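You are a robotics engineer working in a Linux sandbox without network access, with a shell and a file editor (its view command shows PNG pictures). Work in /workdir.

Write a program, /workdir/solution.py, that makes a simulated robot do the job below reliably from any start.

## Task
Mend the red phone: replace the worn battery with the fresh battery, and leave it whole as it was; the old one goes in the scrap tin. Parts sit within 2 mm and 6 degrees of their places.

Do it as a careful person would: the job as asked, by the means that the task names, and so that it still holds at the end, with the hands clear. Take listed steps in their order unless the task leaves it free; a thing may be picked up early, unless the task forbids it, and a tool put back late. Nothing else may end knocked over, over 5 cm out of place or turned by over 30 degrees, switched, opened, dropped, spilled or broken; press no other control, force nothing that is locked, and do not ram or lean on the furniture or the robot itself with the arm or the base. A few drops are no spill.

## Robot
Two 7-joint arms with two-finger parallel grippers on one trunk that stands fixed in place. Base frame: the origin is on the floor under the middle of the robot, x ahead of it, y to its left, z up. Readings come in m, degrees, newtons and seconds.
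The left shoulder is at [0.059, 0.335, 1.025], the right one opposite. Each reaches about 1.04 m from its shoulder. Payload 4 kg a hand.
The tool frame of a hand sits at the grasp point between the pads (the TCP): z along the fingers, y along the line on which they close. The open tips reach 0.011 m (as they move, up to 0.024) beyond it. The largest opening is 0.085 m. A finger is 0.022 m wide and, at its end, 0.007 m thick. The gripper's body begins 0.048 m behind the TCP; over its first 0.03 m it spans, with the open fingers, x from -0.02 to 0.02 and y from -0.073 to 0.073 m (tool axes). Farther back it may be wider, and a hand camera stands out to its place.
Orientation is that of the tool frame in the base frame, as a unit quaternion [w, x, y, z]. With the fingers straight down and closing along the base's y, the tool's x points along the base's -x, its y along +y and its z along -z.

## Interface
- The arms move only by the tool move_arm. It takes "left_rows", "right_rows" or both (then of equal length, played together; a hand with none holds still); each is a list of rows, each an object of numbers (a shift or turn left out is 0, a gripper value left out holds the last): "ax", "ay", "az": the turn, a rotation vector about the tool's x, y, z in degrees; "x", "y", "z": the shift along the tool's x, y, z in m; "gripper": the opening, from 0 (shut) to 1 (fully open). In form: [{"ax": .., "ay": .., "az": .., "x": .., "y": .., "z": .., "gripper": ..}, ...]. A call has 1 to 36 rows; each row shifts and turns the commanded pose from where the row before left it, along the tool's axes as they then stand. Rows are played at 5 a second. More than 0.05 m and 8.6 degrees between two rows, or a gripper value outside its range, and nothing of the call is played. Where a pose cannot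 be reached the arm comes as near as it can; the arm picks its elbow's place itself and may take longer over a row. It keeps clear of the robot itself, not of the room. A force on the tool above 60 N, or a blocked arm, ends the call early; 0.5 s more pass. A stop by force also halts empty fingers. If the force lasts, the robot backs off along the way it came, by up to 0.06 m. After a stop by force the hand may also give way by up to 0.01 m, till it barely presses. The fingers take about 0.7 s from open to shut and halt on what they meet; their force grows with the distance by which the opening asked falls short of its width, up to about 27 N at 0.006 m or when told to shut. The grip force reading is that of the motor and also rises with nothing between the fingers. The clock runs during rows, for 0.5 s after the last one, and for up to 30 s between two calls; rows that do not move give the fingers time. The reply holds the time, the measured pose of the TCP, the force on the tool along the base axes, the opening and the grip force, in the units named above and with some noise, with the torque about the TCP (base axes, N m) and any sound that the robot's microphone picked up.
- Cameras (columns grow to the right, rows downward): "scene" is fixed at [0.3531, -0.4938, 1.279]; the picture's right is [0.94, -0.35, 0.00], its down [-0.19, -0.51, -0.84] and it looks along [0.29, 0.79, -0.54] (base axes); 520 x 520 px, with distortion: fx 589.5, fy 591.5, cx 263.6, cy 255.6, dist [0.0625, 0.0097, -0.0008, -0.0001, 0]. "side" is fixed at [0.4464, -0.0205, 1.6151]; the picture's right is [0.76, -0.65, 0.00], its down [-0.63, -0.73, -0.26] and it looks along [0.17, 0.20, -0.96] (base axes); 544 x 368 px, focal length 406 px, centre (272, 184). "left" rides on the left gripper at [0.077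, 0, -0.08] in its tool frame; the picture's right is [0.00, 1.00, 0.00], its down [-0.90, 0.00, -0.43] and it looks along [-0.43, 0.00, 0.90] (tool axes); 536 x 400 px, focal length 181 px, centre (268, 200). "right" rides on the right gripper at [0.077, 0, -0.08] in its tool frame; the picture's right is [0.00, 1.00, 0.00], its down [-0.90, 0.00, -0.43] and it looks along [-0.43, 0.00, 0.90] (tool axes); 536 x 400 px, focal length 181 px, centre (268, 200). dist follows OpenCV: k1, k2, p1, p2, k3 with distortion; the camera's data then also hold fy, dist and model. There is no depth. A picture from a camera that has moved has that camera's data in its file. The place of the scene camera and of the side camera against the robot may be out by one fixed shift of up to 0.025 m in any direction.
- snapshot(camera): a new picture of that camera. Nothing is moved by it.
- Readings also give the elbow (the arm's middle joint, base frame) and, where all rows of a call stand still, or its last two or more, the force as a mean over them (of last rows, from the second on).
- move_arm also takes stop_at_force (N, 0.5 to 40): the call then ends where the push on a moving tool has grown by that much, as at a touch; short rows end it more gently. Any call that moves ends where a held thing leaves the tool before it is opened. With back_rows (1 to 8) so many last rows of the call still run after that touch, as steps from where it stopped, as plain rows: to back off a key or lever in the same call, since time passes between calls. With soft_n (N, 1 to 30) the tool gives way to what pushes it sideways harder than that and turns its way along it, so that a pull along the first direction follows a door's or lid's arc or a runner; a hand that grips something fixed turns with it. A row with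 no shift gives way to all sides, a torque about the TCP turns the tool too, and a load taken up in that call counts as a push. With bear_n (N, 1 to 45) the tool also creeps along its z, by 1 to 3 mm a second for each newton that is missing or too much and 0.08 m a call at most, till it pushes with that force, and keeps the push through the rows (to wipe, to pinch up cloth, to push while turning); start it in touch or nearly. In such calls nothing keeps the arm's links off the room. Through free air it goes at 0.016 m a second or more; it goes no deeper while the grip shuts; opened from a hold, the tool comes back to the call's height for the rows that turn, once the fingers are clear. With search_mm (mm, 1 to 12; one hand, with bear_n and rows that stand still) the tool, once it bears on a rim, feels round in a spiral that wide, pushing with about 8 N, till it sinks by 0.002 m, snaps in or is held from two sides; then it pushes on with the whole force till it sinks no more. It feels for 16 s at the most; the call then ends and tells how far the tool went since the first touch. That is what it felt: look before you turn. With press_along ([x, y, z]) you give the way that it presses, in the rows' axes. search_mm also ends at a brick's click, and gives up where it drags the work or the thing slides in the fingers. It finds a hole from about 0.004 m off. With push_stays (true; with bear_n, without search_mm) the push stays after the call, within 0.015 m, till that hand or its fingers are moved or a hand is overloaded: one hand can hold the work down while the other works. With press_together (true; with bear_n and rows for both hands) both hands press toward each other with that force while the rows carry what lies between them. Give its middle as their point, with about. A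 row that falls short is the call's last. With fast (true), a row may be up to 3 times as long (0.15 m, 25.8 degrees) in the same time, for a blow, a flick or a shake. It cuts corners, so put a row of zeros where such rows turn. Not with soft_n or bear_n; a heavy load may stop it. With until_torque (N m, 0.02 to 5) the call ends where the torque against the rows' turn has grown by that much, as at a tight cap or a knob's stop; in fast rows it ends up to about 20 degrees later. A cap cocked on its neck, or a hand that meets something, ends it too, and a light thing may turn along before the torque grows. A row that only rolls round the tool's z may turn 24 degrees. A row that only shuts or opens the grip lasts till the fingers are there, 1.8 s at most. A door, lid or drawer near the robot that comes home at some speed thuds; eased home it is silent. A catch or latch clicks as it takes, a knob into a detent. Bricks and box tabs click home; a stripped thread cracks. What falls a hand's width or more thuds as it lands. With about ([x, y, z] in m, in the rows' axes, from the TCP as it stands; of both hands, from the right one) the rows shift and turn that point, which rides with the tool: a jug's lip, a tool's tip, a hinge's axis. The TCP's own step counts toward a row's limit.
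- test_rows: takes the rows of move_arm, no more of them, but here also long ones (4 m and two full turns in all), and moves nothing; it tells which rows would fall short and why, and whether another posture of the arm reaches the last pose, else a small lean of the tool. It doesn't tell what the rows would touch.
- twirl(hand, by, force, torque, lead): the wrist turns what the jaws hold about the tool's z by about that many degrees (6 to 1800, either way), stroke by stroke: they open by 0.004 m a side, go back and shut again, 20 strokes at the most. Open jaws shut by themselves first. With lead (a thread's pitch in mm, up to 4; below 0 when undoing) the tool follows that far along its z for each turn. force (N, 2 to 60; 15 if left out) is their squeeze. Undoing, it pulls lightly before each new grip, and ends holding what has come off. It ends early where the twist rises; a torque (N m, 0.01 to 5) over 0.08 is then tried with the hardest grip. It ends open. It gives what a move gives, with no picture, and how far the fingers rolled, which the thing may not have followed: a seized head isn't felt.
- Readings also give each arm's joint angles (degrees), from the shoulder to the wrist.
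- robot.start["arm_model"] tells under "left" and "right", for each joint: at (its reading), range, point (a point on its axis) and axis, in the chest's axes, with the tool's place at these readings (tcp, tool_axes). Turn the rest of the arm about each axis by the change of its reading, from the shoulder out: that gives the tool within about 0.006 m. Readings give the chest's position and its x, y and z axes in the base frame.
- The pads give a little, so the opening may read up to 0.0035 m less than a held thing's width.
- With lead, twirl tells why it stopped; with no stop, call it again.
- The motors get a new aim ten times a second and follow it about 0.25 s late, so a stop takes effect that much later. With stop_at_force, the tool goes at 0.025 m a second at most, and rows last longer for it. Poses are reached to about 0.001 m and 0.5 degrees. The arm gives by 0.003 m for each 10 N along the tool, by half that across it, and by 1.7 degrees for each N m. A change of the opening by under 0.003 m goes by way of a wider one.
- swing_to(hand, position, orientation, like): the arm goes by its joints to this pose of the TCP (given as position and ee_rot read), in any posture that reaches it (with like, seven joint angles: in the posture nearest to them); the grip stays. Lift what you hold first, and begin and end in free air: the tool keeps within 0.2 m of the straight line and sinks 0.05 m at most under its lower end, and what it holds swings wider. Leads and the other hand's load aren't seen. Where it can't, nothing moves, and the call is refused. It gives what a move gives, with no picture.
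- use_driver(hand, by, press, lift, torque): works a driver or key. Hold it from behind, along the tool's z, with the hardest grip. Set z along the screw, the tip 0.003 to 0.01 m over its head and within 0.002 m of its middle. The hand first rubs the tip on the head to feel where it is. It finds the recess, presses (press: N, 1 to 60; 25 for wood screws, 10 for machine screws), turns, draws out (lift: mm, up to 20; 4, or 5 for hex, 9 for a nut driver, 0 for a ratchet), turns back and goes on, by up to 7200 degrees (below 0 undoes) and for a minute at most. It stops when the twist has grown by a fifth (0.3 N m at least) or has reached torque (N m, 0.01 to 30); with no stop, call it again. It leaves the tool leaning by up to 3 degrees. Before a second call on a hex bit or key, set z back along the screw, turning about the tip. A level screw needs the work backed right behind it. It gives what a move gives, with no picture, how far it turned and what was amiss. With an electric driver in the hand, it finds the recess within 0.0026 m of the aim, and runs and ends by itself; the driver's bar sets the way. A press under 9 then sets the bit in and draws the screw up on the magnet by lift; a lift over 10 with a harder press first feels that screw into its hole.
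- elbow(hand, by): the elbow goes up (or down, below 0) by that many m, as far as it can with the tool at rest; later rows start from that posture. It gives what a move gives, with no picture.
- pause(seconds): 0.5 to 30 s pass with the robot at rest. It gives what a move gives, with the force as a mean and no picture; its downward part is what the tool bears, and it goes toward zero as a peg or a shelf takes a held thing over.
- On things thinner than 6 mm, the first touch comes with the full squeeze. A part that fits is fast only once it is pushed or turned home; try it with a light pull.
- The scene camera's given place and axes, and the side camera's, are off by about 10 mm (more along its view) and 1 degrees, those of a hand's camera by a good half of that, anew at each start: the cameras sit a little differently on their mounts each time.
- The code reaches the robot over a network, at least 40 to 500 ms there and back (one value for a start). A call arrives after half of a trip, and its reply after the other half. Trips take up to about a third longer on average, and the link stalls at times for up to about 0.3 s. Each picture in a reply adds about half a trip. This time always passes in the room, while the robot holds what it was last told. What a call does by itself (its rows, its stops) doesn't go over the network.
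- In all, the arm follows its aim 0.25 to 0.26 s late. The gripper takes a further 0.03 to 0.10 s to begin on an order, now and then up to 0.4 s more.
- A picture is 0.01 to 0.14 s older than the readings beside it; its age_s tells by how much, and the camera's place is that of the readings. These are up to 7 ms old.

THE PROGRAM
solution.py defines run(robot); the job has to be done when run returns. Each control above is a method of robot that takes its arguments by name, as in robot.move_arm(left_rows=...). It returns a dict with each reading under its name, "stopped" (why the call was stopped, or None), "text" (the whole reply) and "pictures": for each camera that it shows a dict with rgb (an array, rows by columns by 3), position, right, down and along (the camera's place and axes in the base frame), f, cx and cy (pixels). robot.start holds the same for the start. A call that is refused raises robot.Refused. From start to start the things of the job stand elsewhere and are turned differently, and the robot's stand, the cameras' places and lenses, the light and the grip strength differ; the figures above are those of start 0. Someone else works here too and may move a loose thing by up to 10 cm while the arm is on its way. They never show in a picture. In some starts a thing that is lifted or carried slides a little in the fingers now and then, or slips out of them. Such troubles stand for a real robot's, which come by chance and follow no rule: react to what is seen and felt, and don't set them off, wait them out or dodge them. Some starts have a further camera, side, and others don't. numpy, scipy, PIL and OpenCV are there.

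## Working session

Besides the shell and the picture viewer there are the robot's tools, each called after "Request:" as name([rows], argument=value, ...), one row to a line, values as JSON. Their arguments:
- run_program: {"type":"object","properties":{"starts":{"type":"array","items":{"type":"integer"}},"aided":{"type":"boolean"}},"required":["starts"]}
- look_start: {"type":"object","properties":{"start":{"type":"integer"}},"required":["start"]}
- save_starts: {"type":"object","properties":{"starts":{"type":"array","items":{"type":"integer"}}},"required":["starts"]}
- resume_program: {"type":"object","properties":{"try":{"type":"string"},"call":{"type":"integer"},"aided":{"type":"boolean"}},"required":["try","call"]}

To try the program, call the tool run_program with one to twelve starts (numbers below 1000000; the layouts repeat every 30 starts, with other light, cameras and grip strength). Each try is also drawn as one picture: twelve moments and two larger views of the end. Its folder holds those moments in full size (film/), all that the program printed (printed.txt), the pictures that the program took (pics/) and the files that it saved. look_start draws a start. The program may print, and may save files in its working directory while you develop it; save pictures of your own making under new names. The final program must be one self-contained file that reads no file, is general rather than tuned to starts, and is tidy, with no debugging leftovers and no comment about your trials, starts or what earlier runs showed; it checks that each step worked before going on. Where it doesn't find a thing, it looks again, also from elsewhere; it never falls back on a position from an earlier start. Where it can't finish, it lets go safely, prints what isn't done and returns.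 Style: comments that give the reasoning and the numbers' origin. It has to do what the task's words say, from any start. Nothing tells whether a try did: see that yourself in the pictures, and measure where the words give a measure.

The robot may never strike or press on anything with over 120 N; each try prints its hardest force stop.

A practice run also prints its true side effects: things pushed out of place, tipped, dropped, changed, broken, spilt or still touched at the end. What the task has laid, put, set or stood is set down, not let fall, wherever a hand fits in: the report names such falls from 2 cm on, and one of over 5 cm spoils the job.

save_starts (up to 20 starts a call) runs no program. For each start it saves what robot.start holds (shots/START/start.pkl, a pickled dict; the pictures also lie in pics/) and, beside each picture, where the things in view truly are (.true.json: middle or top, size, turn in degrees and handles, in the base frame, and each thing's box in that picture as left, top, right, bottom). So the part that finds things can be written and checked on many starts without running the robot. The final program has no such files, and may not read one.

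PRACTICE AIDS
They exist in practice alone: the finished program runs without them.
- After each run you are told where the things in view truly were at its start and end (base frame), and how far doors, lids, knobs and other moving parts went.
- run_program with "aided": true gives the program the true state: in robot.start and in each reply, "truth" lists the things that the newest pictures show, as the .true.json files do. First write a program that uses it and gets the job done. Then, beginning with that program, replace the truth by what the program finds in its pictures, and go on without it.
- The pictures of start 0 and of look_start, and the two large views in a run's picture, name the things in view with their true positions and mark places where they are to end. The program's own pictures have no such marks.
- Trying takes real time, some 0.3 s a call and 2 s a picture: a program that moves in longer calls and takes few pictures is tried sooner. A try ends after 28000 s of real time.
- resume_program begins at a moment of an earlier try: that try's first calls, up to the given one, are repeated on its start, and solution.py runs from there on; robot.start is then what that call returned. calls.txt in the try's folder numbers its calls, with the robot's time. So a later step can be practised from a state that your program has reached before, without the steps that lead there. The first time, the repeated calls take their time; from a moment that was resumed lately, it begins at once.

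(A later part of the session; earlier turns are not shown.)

```bash
cd /workdir; cut -c1-190 runs/016_start4/log.txt
```

```text
  29.9 #11       move_arm ['stopped in row 20'] [0.7279, 0.1497, 0.7951] [-0.4, -0.3, 0.5] 0.0196
  34.1 #13 press_on -0.4 over, clicks 0
  49.0 #23 measure_camera True (728.1 149.8 770.6 y0.4 t0.0) bench 0.7396 mount [-12.    5.3 -19.9] true(728 150 771.8 y0 t0)
  49.0 #23 == lay_aside back shell (0,) elbow max 0.4607
  58.0 #27 locate_tin (736.3 318.6 743.6 y-30.0 t0.0) {'top': [0.739, 0.32, 0.744], 'yaw': -117.0}
  58.0 #27 spot (615.6 239.1 747.1 y0.4 t0.0)
  67.0 #31 locate (727.9 149.7 771.5 y0.1 t0.0)true(728 150 771.8 y0 t0)
  80.5 #38 set_gap 57.8 at (728.3 149.9 784.8 y0.1 t0.2) tips 765.3 F [0.4, 0.9, -0.2]
  83.0 #39       move_arm ['heard: pop'] [0.7273, 0.1496, 0.7951] [0.6, -0.5, -0.9] 0.0578
  84.5 #41 measure_grip (727.0 149.7 785.8 y0.2 t0.0) true(727 150 786.8 y0 t0) hand [ 0.4 -0.1 14.5]
  87.1 #43 measure_grip (614.9 239.3 786.6 y0.2 t0.0) true(615 239 787.8 y0 t0) hand [ 0.9 -0.1 14.5]
  92.6 #45       move_arm ['stopped in row 9 '] [0.6174, 0.2399, 0.7614] [-0.7, 0.0, 0.4] 0.0578
  92.6 #45 height_over -0.3 at (616.5 239.8 746.9 y0.2 t0.0) F 0.4
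  94.3 #46 set_gap 65.8 at (617.4 239.8 761.4 y0.1 t0.2) tips 743.8 F [-0.5, -0.1, 0.0]
  98.2 #49 see (616.5 239.8 746.9 y0.3 t0.1)true(617 240 747.8 y0 t0)
  98.2 #49 == lay_aside strap (0,) elbow max 0.4607
 104.1 #53 locate_tin (736.3 318.6 743.6 y-30.0 t0.0) {'top': [0.739, 0.32, 0.744], 'yaw': -117.0}
 104.1 #53 spot (608.1 149.1 745.1 y0.4 t0.0)
 113.1 #57 locate (720.8 149.6 769.0 y0.6 t3.6)true(721 150 769.8 y0 t0)
 126.6 #64 set_gap 53.2 at (721.2 149.8 785.8 y0.3 t3.4) tips 765.3 F [-0.3, 1.3, 2.3]
 129.1 #65       move_arm ['heard: pop'] [0.7219, 0.1503, 0.795] [0.1, -0.4, 0.7] 0.0532
 130.6 #67 measure_grip (721.3 150.2 786.0 y0.4 t0.0) true(722 150 786.8 y0 t0) hand [-0.4 -0.2 17. ]
 133.1 #69 measure_grip (606.3 148.6 786.8 y0.2 t0.0) true(607 149 786.8 y0 t0) hand [-0.4 -0.2 17. ]
 138.1 #71       move_arm ['stopped in row 6 '] [0.6093, 0.1491, 0.7621] [0.0, 0.4, 0.1] 0.0532
 138.1 #71 height_over -0.0 at (608.7 149.2 745.1 y0.2 t0.0) F 0.1
 139.8 #72 set_gap 61.3 at (609.3 149.1 762.1 y0.3 t3.4) tips 743.4 F [-0.9, 0.2, -0.6]
 143.8 #75 see (608.2 149.3 746.3 y0.6 t1.7)true(609 150 745.8 y0 t0)
 143.8 #75 == scrap worn battery (0,) elbow max 0.4607
 146.9 #77 locate_tin (738.3 322.4 743.6 y-26.0 t0.0) {'top': [0.739, 0.32, 0.744], 'yaw': -117.0}
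 155.9 #81 locate (721.2 149.9 766.9 y0.3 t0.0)true(721 150 768.2 y0 t0)
 166.3 #86 set_gap 45.2 at (720.7 150.1 785.3 y-0.1 t0.1) tips 763.4 F [-0.9, 0.4, 2.2]
 168.8 #87       move_arm ['heard: pop'] [0.7209, 0.1499, 0.7941] [0.2, -0.5, -0.4] 0.0452
 170.3 #89 measure_grip (721.6 150.1 784.7 y-0.1 t0.0) true(722 150 785.2 y0 t0) hand [-0.5 -0.1 18.2]
 173.7 #91 measure_grip (713.0 390.9 784.0 y4.3 t0.0) true(713 391 785.2 y4 t0) hand [-0.5 -0.  18.2]
 176.5 #94 measure_grip (737.7 321.4 783.8 y3.9 t0.0) true(738 321 784.2 y4 t0) hand [-0.5 -0.  18.2]
 181.7 #96       move_arm ['stopped in row 8 '] [0.7373, 0.3239, 0.7657] [-0.8, 0.9, 0.6] 0.0452
 181.7 #96 height_over -0.7 at (737.7 323.9 747.5 y3.9 t0.0) F 0.6
 183.4 #97 set_gap 53.0 at (738.1 323.3 765.8 y3.8 t0.1) tips 745.3 F [-0.5, 0.7, 0.3]
 187.6 #100 see (738.7 324.1 747.2 y3.5 t0.8)true(738 324 748.2 y4 t0)
 190.9 #102 locate_tin (736.3 318.6 743.6 y-30.0 t0.0) {'top': [0.739, 0.32, 0.744], 'yaw': -117.0}
 190.9 #102 == put_on fresh battery (0,) elbow max 0.4607
 195.7 #104 search (723.0 50.0 755.1 y-8.6 t1.0)true(722 51 756.2 y-8 t0)
 204.8 #108 locate (722.5 50.7 755.5 y-8.2 t0.0)true(722 51 756.2 y-8 t0)
 214.8 #113 set_gap 45.1 at (720.4 51.7 773.5 y-8.1 t2.1) tips 751.6 F [0.4, -0.7, 0.6]
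 219.0 #116 measure_grip (724.7 51.7 783.6 y-7.9 t0.0) true(724 52 785.2 y-8 t0) hand [-1.8  0.  18.4]
 221.4 #118 measure_grip (720.2 150.6 785.2 y0.4 t0.0) true(720 150 786.2 y0 t0) hand [-1.8 -0.  18.4]
 223.4 #120 measure_grip (720.8 150.0 777.1 y0.4 t0.0) true(721 150 778.2 y0 t0) hand [-1.8  0.  18.4]
 227.7 #122       move_arm ['stopped in row 9 '] [0.719, 0.1495, 0.7861] [-0.5, 0.4, -0.1] 0.0451
 229.6 #123 height_over -0.4 at (721.4 149.7 767.3 y0.4 t0.1) F 3.0
 231.3 #124 set_gap 53.0 at (719.0 149.9 784.9 y0.1 t2.1) tips 764.4 F [0.4, -1.0, -0.5]
 238.4 #128       move_arm ['heard: snap', 'stopped in row 6 '] [0.7219, 0.1495, 0.7923] [-1.0, -0.1, 1.1] 0.0199
 242.2 #130 press_on 0.3 over, clicks 1
 244.5 #132 see (721.9 150.1 766.3 y0.4 t1.4)true(721 150 768.2 y0 t0)
 244.5 #132 == put_on strap (0,) elbow max 0.4607
 251.6 #136 locate (609.3 149.3 745.0 y0.9 t0.0)true(609 150 745.8 y0 t0)
 262.1 #141 set_gap 52.9 at (609.6 148.5 760.9 y1.0 t0.1) tips 740.4 F [0.2, 0.2, 0.2]
 266.4 #144 measure_grip (608.6 149.3 785.2 y1.4 t0.0) true(609 150 785.8 y1 t0) hand [ 0.4 -0.1 16. ]
 268.9 #146 measure_grip (721.7 148.2 783.0 y0.9 t0.0) true(722 148 783.8 y0 t0) hand [ 0.3 -0.1 16.2]
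 270.9 #148 measure_grip (722.0 149.0 777.8 y0.3 t0.0) true(722 149 778.8 y-1 t0) hand [ 0.4 -0.1 16.1]
 275.3 #150       move_arm ['heard: snap', 'stopped in row 9 '] [0.7211, 0.1499, 0.7846] [-0.9, -0.1, 0.2] 0.0529
 277.0 #151 set_gap 61.3 at (721.2 150.0 784.6 y-0.6 t0.2) tips 765.9 F [0.2, 0.6, 0.0]
 284.4 #155       move_arm ['stopped in row 7 '] [0.7214, 0.1498, 0.7935] [0.3, 0.5, 0.9] 0.0198
 288.2 #157 press_on 0.4 over, clicks 1
 290.5 #159 see (720.2 149.7 770.4 y0.2 t2.0)true(721 150 769.8 y-1 t0)
 290.5 #159 == put_on back shell (0,) elbow max 0.4607
 297.5 #163 locate (616.7 239.9 747.0 y0.2 t0.0)true(617 240 747.8 y0 t0)
 308.0 #168 set_gap 57.9 at (616.4 239.9 760.4 y0.5 t0.1) tips 740.9 F [-0.6, 0.4, -0.3]
 312.6 #171 measure_grip (616.5 239.7 788.0 y0.3 t0.0) true(617 240 788.8 y0 t0) hand [-0.1 -0.2 13.7]
 315.3 #173 measure_grip (727.3 148.5 786.5 y0.3 t0.0) true(728 149 787.8 y0 t0) hand [-0.4 -0.3 13.7]
 317.3 #175 measure_grip (728.2 149.3 779.6 y0.3 t0.0) true(728 150 780.8 y0 t0) hand [-0.6 -0.2 13.6]
 321.4 #177       move_arm ['heard: snap', 'stopped in row 8 '] [0.7273, 0.15, 0.784] [-1.0, -0.9, -1.5] 0.0579
 323.1 #178 set_gap 66.0 at (728.0 150.8 784.6 y0.5 t0.2) tips 767.1 F [-0.8, -0.4, 0.6]
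 330.6 #182       move_arm ['stopped in row 7 '] [0.729, 0.1498, 0.795] [-0.4, 0.0, 1.3] 0.0204
 334.4 #184 press_on 0.0 over, clicks 1
 336.7 #186 see (728.1 149.9 771.6 y0.2 t1.4)true(728 150 771.8 y0 t0)
 336.7 #186 PRINT The phone is mended.
 340.0 #188 end; elbow max 0.4607 cpu 17
```

View /workdir/runs/016_start4/film.png

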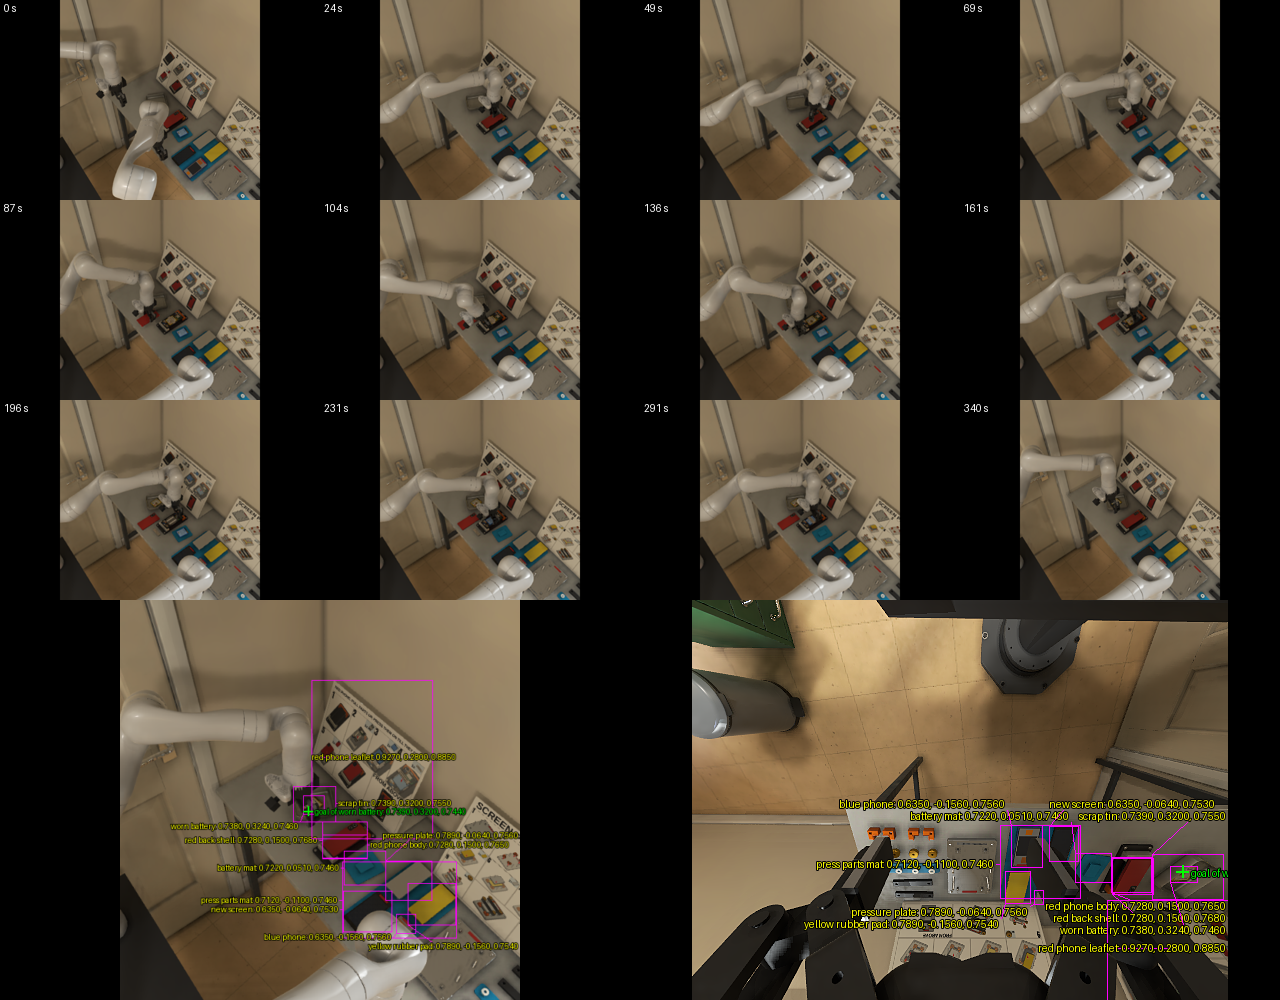

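```bash
cd /workdir; ls; ls dev runs; cat dev/build.sh; cat dev/p_base.py dev/p_view.py
```

```text
__pycache__
dev
pics
runs
shots
solution.py
start0
dev:
build.sh
common.py
data.py
dbg.py
e1.py
e2.py
e3.py
e4.py
e5.py
e6.py
e7.py
e8.py
final.py
lib.py
mont.py
p_arm.py
p_base.py
p_job.py
p_parts.py
p_view.py
t_cal.py
t_fine.py
vis0.py

runs:
003_start0
004_start0
005_start0
006_start0
007_start0
008_start0
009_start0
009_start1
009_start11
009_start12
009_start17
009_start4
010_start12
011_start12
012_start0
012_start17
012_start23
012_start3
012_start31
012_start4
012_start41
012_start7
013_start41
014_start41
015_start41
016_start4
#!/bin/sh
cd /workdir/dev; cat p_base.py p_view.py p_parts.py p_arm.py p_job.py > final.py
if [ "$1" = final ]; then cp final.py ../solution.py; else cat final.py dbg.py $2 > ../solution.py; fi
python3 -m py_compile ../solution.py
"""Mends the red phone: swaps its worn battery for the fresh one.

The leaflet's order is kept: back shell off, strap off, worn battery out and into the scrap tin,
fresh battery in, strap on, shell on. Parts are pulled straight up and pressed on till they click.

The left arm does all the work, led by its own camera. That camera sits some millimetres off its
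stated place, more than the parts' play, so it is first measured against the closed phone.
"""
from itertools import chain

import cv2
import numpy as np
from scipy.ndimage import gaussian_filter1d
from scipy.optimize import least_squares
from scipy.spatial.transform import Rotation

MM = 0.001


class Stuck(Exception):
    """The job cannot go on."""


class Mishap(Exception):
    """This go at a step went wrong, and the step can be begun again."""


# -------------------------------------------------------------------------------------------------
# Frames: 4 x 4 matrices in the base frame. A part's frame lies in the middle of its top face,
# with z up and x toward the end that belongs at the phone's top.
# -------------------------------------------------------------------------------------------------

inverse = np.linalg.inv


def frame(position=(0, 0, 0), turn=(0, 0, 0)):
    """The frame at a position, turned by a rotation vector in degrees."""
    result = np.eye(4)
    result[:3, :3] = Rotation.from_rotvec(turn, degrees=True).as_matrix()
    result[:3, 3] = position
    return result


def level(position, yaw):
    return frame(position, (0, 0, yaw))


def raised(pose, by):
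    return frame((0, 0, by)) @ pose


def carry_points(pose, points):
    return np.asarray(points) @ pose[:3, :3].T + pose[:3, 3]


def turn_of(pose):
    return Rotation.from_matrix(pose[:3, :3]).as_rotvec(degrees=True)


def yaw_of(pose):
    """From -90 to 270 degrees, the span over which the left wrist turns without unwinding."""
    return (np.degrees(np.arctan2(-pose[0, 1], pose[1, 1])) + 90) % 360 - 90


def tilt_of(pose):
    return np.degrees(np.arccos(min(1.0, abs(pose[2, 2]))))


def levelled(pose):
    return level(pose[:3, 3], yaw_of(pose))


def distance(a, b):
    """Between two frames, as seen from above."""
    return np.linalg.norm(a[:2, 3] - b[:2, 3])


def wrapped(angle, period=360):
    return (angle + period / 2) % period - period / 2


# -------------------------------------------------------------------------------------------------
# Seeing
# -------------------------------------------------------------------------------------------------

def tip_reach(gap):
    """How far the tips stand beyond the TCP: they swing on 57.5 mm links, 11 mm open, 24 mm shut."""
    return 11 * MM - 44 * MM + np.sqrt((57.5 * MM) ** 2 - (37 * MM - (85 * MM - gap) / 2) ** 2)


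class Camera:
    """Where the hand camera sits on the tool: as stated at first, later as measured."""

    def __init__(self, picture, tool):
        pose = frame(picture["position"])
        axes = np.array([picture["right"], picture["down"], picture["along"]]).T
        pose[:3, :3] = Rotation.from_matrix(axes).as_matrix()
        self.stated = self.mount = inverse(tool) @ pose


class View:
    """One picture of the hand camera, with the tool's pose and the opening at that moment."""

    def __init__(self, camera, picture, tool, gap):
        self.camera, self.tool, self.gap = camera, tool, gap
        self.rgb = np.asarray(picture["rgb"], np.float32)
        self.focal, self.centre = picture["f"], np.array([picture["cx"], picture["cy"]]) - 0.5
        self.covered = np.zeros(self.rgb.shape[:2], np.float32)

    @property
    def eye(self):
        return self.tool @ self.camera.mount

    def pixels(self, points):
        seen = carry_points(inverse(self.eye), points)
        return self.focal * seen[..., :2] / np.maximum(seen[..., 2:], 1e-3) + self.centre

    def cover(self, corners):
        """Leaves out of the picture what lies behind the thing with these corners."""
        cv2.fillConvexPoly(self.covered, cv2.convexHull(self.pixels(corners).astype(np.int32)), 1)

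    def shows(self, points):
        """Which points lie within the picture and not behind the gripper."""
        at = self.pixels(points)
        free = np.all((at > 3) & (at < np.array(self.rgb.shape[1::-1]) - 4), axis=-1)
        free &= self.sample(self.covered, at).reshape(free.shape) < 0.5
        eye, tips = self.camera.mount[:3, 3], tip_reach(self.gap)
        ray = carry_points(inverse(self.tool), points) - eye
        # Follow each ray through the slabs that the fingers (22 mm wide) and the body (40 mm) fill.
        for x in np.array([20, 11, 4, -4, -11]) * MM:
            share = (x - eye[0]) / np.minimum(ray[..., 0], -1e-9)
            y, z = np.abs(eye[1] + share * ray[..., 1]) - self.gap / 2, eye[2] + share * ray[..., 2]
            finger = (y > 1 * MM) & (y < 22 * MM) & (z < tips + 2 * MM) & (abs(x) < 12 * MM)
            linkage = (y > -6 * MM) & (y < 80 * MM - self.gap / 2) & (z < tips - 30 * MM)
            free &= ~((share < 1) & (finger | linkage | (z < -42 * MM)))
        return free

    @staticmethod
    def sample(image, at):
        at = np.asarray(at, np.float32)
        return cv2.remap(image, at[..., 0], at[..., 1], cv2.INTER_CUBIC, borderMode=cv2.BORDER_REPLICATE)

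    def plan(self, pose, half_size, cell):
        """The picture laid onto a frame's x-y plane (rows along x), and which cells are seen."""
        points = carry_points(pose, grid(half_size, cell))
        return self.sample(self.rgb, self.pixels(points)), self.shows(points)


def grid(half_size, cell):
    count = np.round(np.array(half_size) / cell).astype(int)
    x, y = np.meshgrid(*[np.arange(-n, n + 1) * cell for n in count], indexing="ij")
    return np.dstack([x, y, 0 * x])


def features(rgb):
    """Two hues and the brightness, as logarithms: a lamp's strength and tint only shift them."""
    r, g, b = np.moveaxis(np.log(np.maximum(rgb, 0) + 12), -1, 0)
    return np.dstack([r - g, (r + g) / 2 - b, (r + g + b) / 5]).astype(np.float32)


class Look:
    """How a flat thing looks from above: rectangles (x range, y range, colour) painted in turn.

    Lengths are in mm. The first rectangle is the outline; a margin of grey may lie round it.
    """

    GREY = (90, 84, 72)

    def __init__(self, patches, cell, margin=0):
        self.patches, self.cell, self.margin = patches, cell * MM, margin * MM
        self.half_size = np.array([patches[0][0][1], patches[0][1][1]]) * MM

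    def painted(self, margin):
        points = grid(self.half_size + margin, self.cell) / MM
        image = np.full(points.shape, self.GREY, np.float32)
        for xs, ys, colour in self.patches:
            low, high = np.transpose([xs, ys])
            inside = np.minimum(points[..., :2] - low, high - points[..., :2]) * MM / self.cell
            image += np.clip(inside + 0.5, 0, 1).prod(axis=-1, keepdims=True) * (colour - image)
        return features(cv2.GaussianBlur(image, (0, 0), 0.6))

    def likeness(self, view, pose):
        """The correlation of the picture with the thing's face at this pose, its rim left out."""
        rgb, seen = view.plan(pose, self.half_size - self.cell, self.cell)
        if seen.mean() < 0.6:
            return 0.0
        a, b = features(rgb)[seen], self.painted(-self.cell)[seen]
        a, b = a - a.mean(axis=0), b - b.mean(axis=0)
        return np.sum(a * b) / np.sqrt(np.sum(a * a) * np.sum(b * b) + 1e-9)

    def candidates(self, view, centre, radius, headings, count=3):
        """The level poses round a centre that match best, best first, each with its correlation."""
        template = self.painted(self.margin)
        span = radius + np.hypot(*(self.half_size + self.margin))
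        rgb, seen = view.plan(frame(centre), (span, span), self.cell)
        if seen.sum() < template[..., 0].size / 2:
            return []
        plan = features(rgb)
        plan[~seen] = np.median(plan[seen], axis=0)
        # Faint grain keeps the correlation from rising on a blank surface.
        plan += np.random.default_rng(0).normal(0, 0.02, plan.shape).astype(np.float32)
        middle, steps = (len(plan) - 1) / 2, int(radius / self.cell)
        size = np.array(template.shape[1::-1]) + 2 * steps
        best, best_heading = np.full((2, 2 * steps + 1, 2 * steps + 1), -1.0)
        for heading in headings:
            warp = cv2.getRotationMatrix2D((middle, middle), -float(heading), 1)
            warp[:, 2] += (size - 1) / 2 - middle
            turned = cv2.warpAffine(plan, warp, size.tolist())
            score = cv2.matchTemplate(turned, template, cv2.TM_CCOEFF_NORMED)
            back = cv2.getRotationMatrix2D((steps, steps), float(heading), 1)
            score = cv2.warpAffine(score, back, score.shape)
            best_heading[score > best] = heading
            best = np.maximum(best, score)
        found = []
        for _ in range(count):
            row, column = np.unravel_index(np.argmax(best), best.shape)
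            offset = np.array([row - steps, column - steps, 0]) * self.cell
            found.append((best[row, column], level(centre + offset, best_heading[row, column])))
            cv2.circle(best, (int(column), int(row)), int(12 * MM / self.cell), -1, -1)
        return found


class Edge:
    """A straight edge on a part, from a to b (mm), with the side higher in `colour` on its left.

    `wall` is the height of a face of the same colour under it: where that face is in view, the
    outline is the face's foot. A `line` is a thin dark stripe instead of a step.
    """

    def __init__(self, a, b, colour, z=0.0, wall=0.0, line=False):
        a, b = np.array([*a, z]) * MM, np.array([*b, z]) * MM
        length = np.linalg.norm(b - a)
        count = int(length / (1.5 * MM))
        self.points = a + np.outer((np.arange(count) + 0.5) / count, b - a)
        self.along = (b - a) / length
        self.outward = np.cross(self.along, [0, 0, 1])
        self.colour, self.wall, self.line = np.array(colour, np.float32), wall * MM, line

    def measure(self, view, pose, reach):
        """Looks `reach` pixels to both sides of the edge.

        Gives the edge's points that were found, their pixels, the normals there, and how many
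        points were looked for.
        """
        points = self.points
        if (carry_points(inverse(pose), view.eye[:3, 3]) - points[0]) @ self.outward > 0:
            points = points - [0, 0, self.wall]
        points = points[view.shows(carry_points(pose, points))]
        if not len(points):
            return points, np.zeros((0, 2)), np.zeros((0, 2)), 0
        at = view.pixels(carry_points(pose, points))
        tangent = view.pixels(carry_points(pose, points + self.along * MM)) - at
        tangent /= np.linalg.norm(tangent, axis=1, keepdims=True)
        normal = tangent[:, ::-1] * [-1, 1]
        steps = np.arange(-reach - 3, reach + 3.01, 0.25)
        across = at[:, None] + steps[:, None] * normal[:, None]
        profile = np.mean([view.sample(view.rgb, across + side * tangent[:, None])
                           for side in (-0.8, 0, 0.8)], axis=0) @ self.colour
        if self.line:
            response = gaussian_filter1d(profile, 3, order=2, mode="nearest") * 4 ** 2
        else:
            response = -gaussian_filter1d(profile, 2.5, order=1, mode="nearest") * 4
        inner = np.flatnonzero(np.abs(steps) <= reach)
        peak = inner[np.argmax(response[:, inner], axis=1)]
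        before, top, after = (response[np.arange(len(peak)), peak + k] for k in (-1, 0, 1))
        # A peak must stand above the grain (grey levels a pixel), and is refined by a parabola.
        good = (top > before) & (top >= after) & (top > max(2.5, 0.35 * np.median(top)))
        offset = steps[peak] + 0.125 * (before - after) / np.minimum(before - 2 * top + after, -1e-6)
        return points[good], (at + offset[:, None] * normal)[good], normal[good], len(points)


def rectangle(x, y, colour, wall=0.0):
    """The four edges of a rectangle (mm) that is higher in `colour`, without its blurred corners."""
    (x0, x1), (y0, y1), corner = x, y, 1.5
    sides = [((x0 + corner, y0), (x1 - corner, y0)), ((x1, y0 + corner), (x1, y1 - corner)),
             ((x1 - corner, y1), (x0 + corner, y1)), ((x0, y1 - corner), (x0, y0 + corner))]
    return [Edge(*side, colour, wall=wall) for side in sides]


def misfit(sightings, pose):
    """Pixels between a part's edges at this pose and where they were seen."""
    return np.concatenate([np.sum((view.pixels(carry_points(pose, points)) - at) * normal, axis=1)
                           for view, points, at, normal in sightings])


def softened(error, scale):
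    """Errors beyond the scale count less: they belong to other things' edges."""
    return error / (1 + (error / scale) ** 2) ** 0.375
```

```bash
cd /workdir; cat dev/p_parts.py dev/p_arm.py
```

```text
# -------------------------------------------------------------------------------------------------
# The things of the job. Sizes and prints are in mm, as measured on the parts.
# -------------------------------------------------------------------------------------------------

class Part:
    """A part of the phone.

    `seat` is the place of its top face from that of the shell when the phone is whole. `bite` is
    how far down its sides the fingertips go. `period` is the turn after which it looks the same.
    """

    def __init__(self, name, size, seat, bite, look, edges, period=360):
        self.name, self.look, self.edges, self.period = name, look, edges, period
        self.length, self.width, self.thickness = np.array(size) * MM
        self.seat, self.bite = frame(np.array(seat) * MM), bite * MM

    def corners(self, pose, margin):
        x, y = self.length / 2 + margin, self.width / 2 + margin
        return carry_points(pose, [(a, b, c) for a in (-x, x) for b in (-y, y) for c in (0, -self.thickness)])

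    def sight(self, views, pose, reach):
        """All sightings of the edges near this pose, and how many points were looked for."""
        sightings, sought = [], 0
        for view in views:
            points, at, normal, counts = zip(*(edge.measure(view, pose, reach) for edge in self.edges))
            sightings.append((view, np.concatenate(points), np.concatenate(at), np.concatenate(normal)))
            sought += sum(counts)
        return sightings, sought

    def fit(self, views, guess, spread=(10, 10, 10, 5, 5, 10)):
        """The pose near a guess at which the edges fit the views, or None.

        `spread` is how far the guess may be out along and about its own axes (mm, degrees).
        """
        def moved(by):
            return guess @ frame(by[:3] * MM, by[3:])

        change = np.zeros(6)
        for reach in (6, 4, 3, 2, 1.5):
            sightings, sought = self.sight(views, moved(change), reach)
            if sum(len(points) for _, points, _, _ in sightings) < 30:
                return None
            change = least_squares(
                lambda by: np.r_[softened(misfit(sightings, moved(by)), reach / 3), by / spread],
                change, method="lm", xtol=1e-4, ftol=1e-4).x
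        # Half is enough, as a background of the part's own colour hides some of its edges.
        matched = np.sum(np.abs(misfit(sightings, moved(change))) < 0.7)
        return moved(change) if matched > sought / 2 else None

    def find(self, view, near, radius, turn=180):
        """The part's pose within a radius and a turn of `near`, or None."""
        turn = min(turn, self.period / 2)
        headings = yaw_of(near) + np.arange(-turn, turn + 1, 6)
        for _, guess in self.look.candidates(view, near[:3, 3], radius, headings):
            pose = self.fit([view], guess)
            # The part itself correlates by 0.7 and more, other things by 0.55 at most.
            if pose is not None and self.look.likeness(view, pose) > 0.62:
                return pose
        return None


def battery(name, wrapper, label, label_colour, marks=()):
    """Both batteries carry a label, a bar code and, at their top end, a dark strip with contacts."""
    patches = [((-30, 30), (-22.5, 22.5), wrapper), ((-27, 21.3), (-19.1, 19.1), label),
               ((23.7, 29), (-21, 21), (38, 33, 28)), ((23.7, 28.5), (-19, -3), (110, 80, 40)),
               ((-25.3, -17.2), (-2.2, 16.8), (150, 140, 125)), *marks]
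    return Part(name, size=(60, 45, 4.5), seat=(-7, 0, -3), bite=4.2, look=Look(patches, cell=1.5),
                edges=rectangle((-27, 21.3), (-19.1, 19.1), label_colour))


WORN = battery("worn battery", wrapper=(150, 112, 25), label=(145, 125, 90), label_colour=(0, 0, 1),
               marks=[((-13, 3), (-16, 0), (95, 72, 40))])
FRESH = battery("fresh battery", wrapper=(40, 65, 105), label=(112, 132, 146), label_colour=(1, 0.5, 0))

# The strap is beige with two dark ribs. Its ends lie in the fingers' shade, which takes 0.2 mm off.
STRAP = Part(
    "strap", size=(18, 53, 5.5), seat=(-7, 0, -2), bite=4.8, period=180,
    look=Look([((-9, 9), (-26.5, 26.5), (135, 115, 89)), ((-4.7, -3.3), (-19, 19), (65, 52, 38)),
               ((3.3, 4.7), (-19, 19), (65, 52, 38))], cell=1),
    edges=rectangle((-9, 9), (-26.3, 26.3), (1.5, 0, -1), wall=0.8)
    + [Edge((x, -17), (x, 17), (1, 1, 0), line=True) for x in (-4, 4)])

# The shell is red with a black camera island. The phone's body is as wide, so the tips stay 1.5 mm
# above it. Beside the jig's orange clamp the sides are left out and the end needs another colour.
REDNESS = np.array([1, -1.1, 0])
SHELL = Part(
    "back shell", size=(130, 58, 7.5), seat=(0, 0, 0), bite=6,
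    look=Look([((-65, 65), (-29, 29), (110, 30, 22)), ((29, 62), (9.7, 26), (45, 40, 34))],
              cell=2.5, margin=8),
    edges=[Edge((-60, -28.8), (38, -28.8), REDNESS, z=-0.5, wall=7),
           Edge((38, 28.8), (-60, 28.8), REDNESS, z=-0.5, wall=7),
           Edge((-64.7, 24), (-64.7, -24), REDNESS, z=-0.5, wall=7),
           Edge((64.8, -24), (64.8, 6), (1, -2.5, 1), z=-0.5, wall=7),
           Edge((29.3, 23), (29.3, 13), -REDNESS, z=1, wall=1),
           Edge((33, 9.7), (58, 9.7), -REDNESS, z=1, wall=1)])

# Heights above the bench: the closed phone in its jig, the fresh battery on its mat, the floor of
# the tin and the middle of the tin's label. The tin's rim, at 30 mm, is the highest obstacle.
PHONE_TOP, FRESH_TOP, TIN_FLOOR, LABEL_MIDDLE = 31 * MM, 16.5 * MM, 4 * MM, 17 * MM
TIN_HALF_SIZE = np.array([62.5, 52.5]) * MM


def find_tin(view, centre, radius, bench):
    """The tin's pose on its floor, or None. Bare metal hardly shows, so it goes by the label.

    That is yellow, 84 x 21 mm, and upright on the wall toward the robot.
    """
    centre = np.array([*centre[:2], bench + LABEL_MIDDLE])
    ray = centre - view.eye[:3, 3]
    half_depth = np.clip(10.5 * np.hypot(*ray[:2]) / -ray[2], 4, 12)
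    look = Look([((-half_depth, half_depth), (-42, 42), (135, 105, 25))], cell=2, margin=8)
    for score, label in look.candidates(view, centre, radius, np.arange(-90, 90, 4), count=1):
        if score > 0.6:
            if (label[:3, 3] - view.eye[:3, 3]) @ label[:3, 0] < 0:
                label = label @ level((0, 0, 0), 180)
            return label @ frame((TIN_HALF_SIZE[0], 0, TIN_FLOOR - LABEL_MIDDLE))
    return None


class FreeBench:
    """A map of the bare bench round the phone, for laying parts aside."""

    HALF_SIZE, CELL = (0.24, 0.24), 2 * MM

    def __init__(self, views, phone, bench):
        self.origin = level((*phone[:2, 3], bench), yaw_of(phone))
        self.points = grid(self.HALF_SIZE, self.CELL)
        plain, taken = np.zeros((2, *self.points.shape[:2]), bool)
        for view in views:
            rgb, seen = view.plan(self.origin, self.HALF_SIZE, self.CELL)
            look = cv2.GaussianBlur(features(rgb), (0, 0), 1)
            # Most of what lies beside and before the jig is bench; its shading changes slowly.
            usual = np.median(look[seen & (np.abs(self.points[..., 0] + 0.06) < 0.12)], axis=0)
            slope = np.linalg.norm(np.gradient(look, axis=(0, 1)), axis=(0, 3))
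            bare = np.all(np.abs(look - usual) < (0.1, 0.15, 0.45), axis=-1) & (slope < 0.05)
            plain |= seen & bare
            taken |= seen & ~bare
        self.free = cv2.medianBlur(np.uint8(plain & ~taken), 3) > 0

    def block(self, pose, half_size):
        inside = carry_points(inverse(pose) @ self.origin, self.points)[..., :2]
        self.free &= ~np.all(np.abs(inside) < half_size, axis=-1)

    def spot(self, part):
        """The resting pose nearest the phone with room for the part and the open fingers."""
        room = cv2.distanceTransform(np.uint8(np.pad(self.free, 1)), cv2.DIST_L2, 5)[1:-1, 1:-1] * self.CELL
        x, y = np.abs(grid((0.08, 0.08), self.CELL)[..., :2]).transpose(2, 0, 1)
        footprint = np.uint8(((x < part.length / 2) & (y < part.width / 2))
                             | ((x < 11 * MM) & (y < part.width / 2 + 11 * MM)))
        # Behind the phone leans the leaflet, and far to the left the elbow would near the door.
        allowed = (self.points[..., 0] < 20 * MM) & (np.abs(self.points[..., 1]) < 0.15)
        best = None
        for yaw, shape in ((0, footprint), (90, footprint.T.copy())):
            clearance = cv2.erode(room, shape, borderValue=0)
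            worth = np.minimum(clearance, 12 * MM) - 0.05 * np.linalg.norm(self.points, axis=-1)
            worth[~allowed | (clearance == 0)] = -np.inf
            cell = np.unravel_index(np.argmax(worth), worth.shape)
            if np.isfinite(worth[cell]) and (best is None or worth[cell] > best[0]):
                best = worth[cell], self.origin @ level(self.points[cell] + [0, 0, part.thickness], yaw)
        if best is None:
            raise Mishap(f"no room on the bench for the {part.name}")
        return best[1]


# -------------------------------------------------------------------------------------------------
# Moving
# -------------------------------------------------------------------------------------------------

OPEN = 85 * MM
LEFT_SHOULDER = np.array([0.059, 0.335, 1.025])
# From the arm model: the wrist lies 0.31 m behind the TCP, and the straight arm spans 0.734 m.
WRIST, ARM_SPAN = (0, 0, -0.3095), 0.72


def pointing_down(position, yaw=0.0, pitch=0.0):
    """A tool pose with the fingers down; a pitch tips them forward, away from the camera."""
    return level(position, yaw) @ frame(turn=(0, 180 - pitch, 0))


def least_yaw(position):
    """The yaw of the left tool at which its last joint (175 degrees) runs out at this place."""
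    ahead, left = np.asarray(position)[:2] - LEFT_SHOULDER[:2]
    return 5 + np.degrees(np.arctan2(left, ahead))


def least_pitch(*poses):
    """The least pitch about the fingers' closing line that brings all these tool poses in reach."""
    for pitch in sorted(range(-30, 31), key=abs):
        wrists = [carry_points(pose @ frame(turn=(0, -pitch, 0)), WRIST) for pose in poses]
        if np.linalg.norm(wrists - LEFT_SHOULDER, axis=1).max() < ARM_SPAN:
            return pitch
    raise Stuck("the place is out of reach")


def rows_between(start, goal, step):
    """The rows for a straight move, with at most 8 degrees of turn in each."""
    shift, spin = goal[:3, 3] - start[:3, 3], yaw_of(goal) - yaw_of(start)
    tip = turn_of(goal @ inverse(level((0, 0, 0), spin) @ start))
    count = int(max(np.linalg.norm(shift) / step, (abs(spin) + np.linalg.norm(tip)) / 8)) + 1
    rows, before = [], start
    for share in np.arange(1, count + 1) / count:
        pose = frame(turn=tip * share) @ level((0, 0, 0), spin * share) @ start
        pose[:3, 3] = start[:3, 3] + shift * share
        change, before = inverse(before) @ pose, pose
        rows.append(dict(zip(("x", "y", "z", "ax", "ay", "az"), map(float, [*change[:3, 3], *turn_of(change)]))))
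    return rows


class Arm:
    """One arm. Rows are steps from the commanded pose, which isn't told, so `aim` keeps track of it."""

    # The arm follows 0.25 s late; after these rows it is at rest, and the force is read as a mean.
    REST = [{"x": 0.0}] * 3

    def __init__(self, robot, hand):
        self.robot, self.hand = robot, hand
        self.clicks = 0
        self.read(robot.start)
        self.aim = self.pose
        self.camera = Camera(robot.start["pictures"][hand], self.pose)

    def listen(self, reply):
        """Counts the snaps of parts going home, less the pops of parts coming loose."""
        for line in reply["text"].splitlines():
            if line.startswith("heard"):
                self.clicks += line.count("snap") - line.count("pop")

    def read(self, reply):
        w, x, y, z = reply[f"{self.hand}_ee_rot"]
        turn = Rotation.from_quat([x, y, z, w]).as_rotvec(degrees=True)
        self.pose = frame(reply[f"{self.hand}_position"], turn)
        self.gap = reply[f"{self.hand}_finger_gap"]
        self.push = reply[f"{self.hand}_ft_force"][2]
        self.listen(reply)

    @property
    def tip_height(self):
        return self.pose[2, 3] - tip_reach(self.gap)

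    def play(self, rows, **options):
        """Tells whether the rows were stopped."""
        for first in range(0, len(rows), 36):
            reply = self.robot.move_arm(**{f"{self.hand}_rows": rows[first:first + 36]}, **options)
            self.read(reply)
            if reply["stopped"]:
                return True
        return False

    def move(self, goal, step=30 * MM, gap=None, stop_at=None, in_touch=False):
        """Goes straight to a pose, after setting the opening. Tells whether it was stopped."""
        rows = [] if gap is None else [{"gripper": gap / OPEN}]
        options = {} if stop_at is None else {"stop_at_force": stop_at}
        stopped = self.play(rows + rows_between(self.aim, goal, step) + self.REST, **options)
        error = self.pose[:3, 3] - goal[:3, 3]
        if stopped or np.linalg.norm(error) > 5 * MM:
            self.aim = self.pose
        elif in_touch:
            self.aim = goal
        else:
            # Each move ends about 0.5 mm off by chance, so one reading is only partly believed.
            self.aim = frame(0.35 * error, 0.35 * turn_of(self.pose @ inverse(goal))) @ frame(-goal[:3, 3]) @ goal
            self.aim = frame(goal[:3, 3]) @ self.aim
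        return stopped

    def move_to_height(self, height, **options):
        return self.move(raised(self.aim, height - self.aim[2, 3]), **options)

    def feel_down(self, depth):
        """Goes down slowly and stops at a light touch. Tells whether it touched."""
        return self.move(raised(self.aim, -depth), step=1.5 * MM, stop_at=3)

    def press(self):
        """Pushes 1.5 mm deeper, which the arm's give turns into about 4 N more."""
        self.move(raised(self.aim, -1.5 * MM), step=0.5 * MM, in_touch=True)

    def set_gap(self, *gaps):
        self.play([{"gripper": float(gap / OPEN)} for gap in gaps] + self.REST)

    def swing(self, goal, like):
        x, y, z, w = Rotation.from_matrix(goal[:3, :3]).as_quat().tolist()
        self.read(self.robot.swing_to(hand=self.hand, position=goal[:3, 3].tolist(),
                                      orientation=[w, x, y, z], like=like))
        self.aim = self.pose

    def look(self):
        reply = self.robot.snapshot(camera=self.hand)
        self.listen(reply)
        return View(self.camera, reply["pictures"][self.hand], self.pose, self.gap)
```

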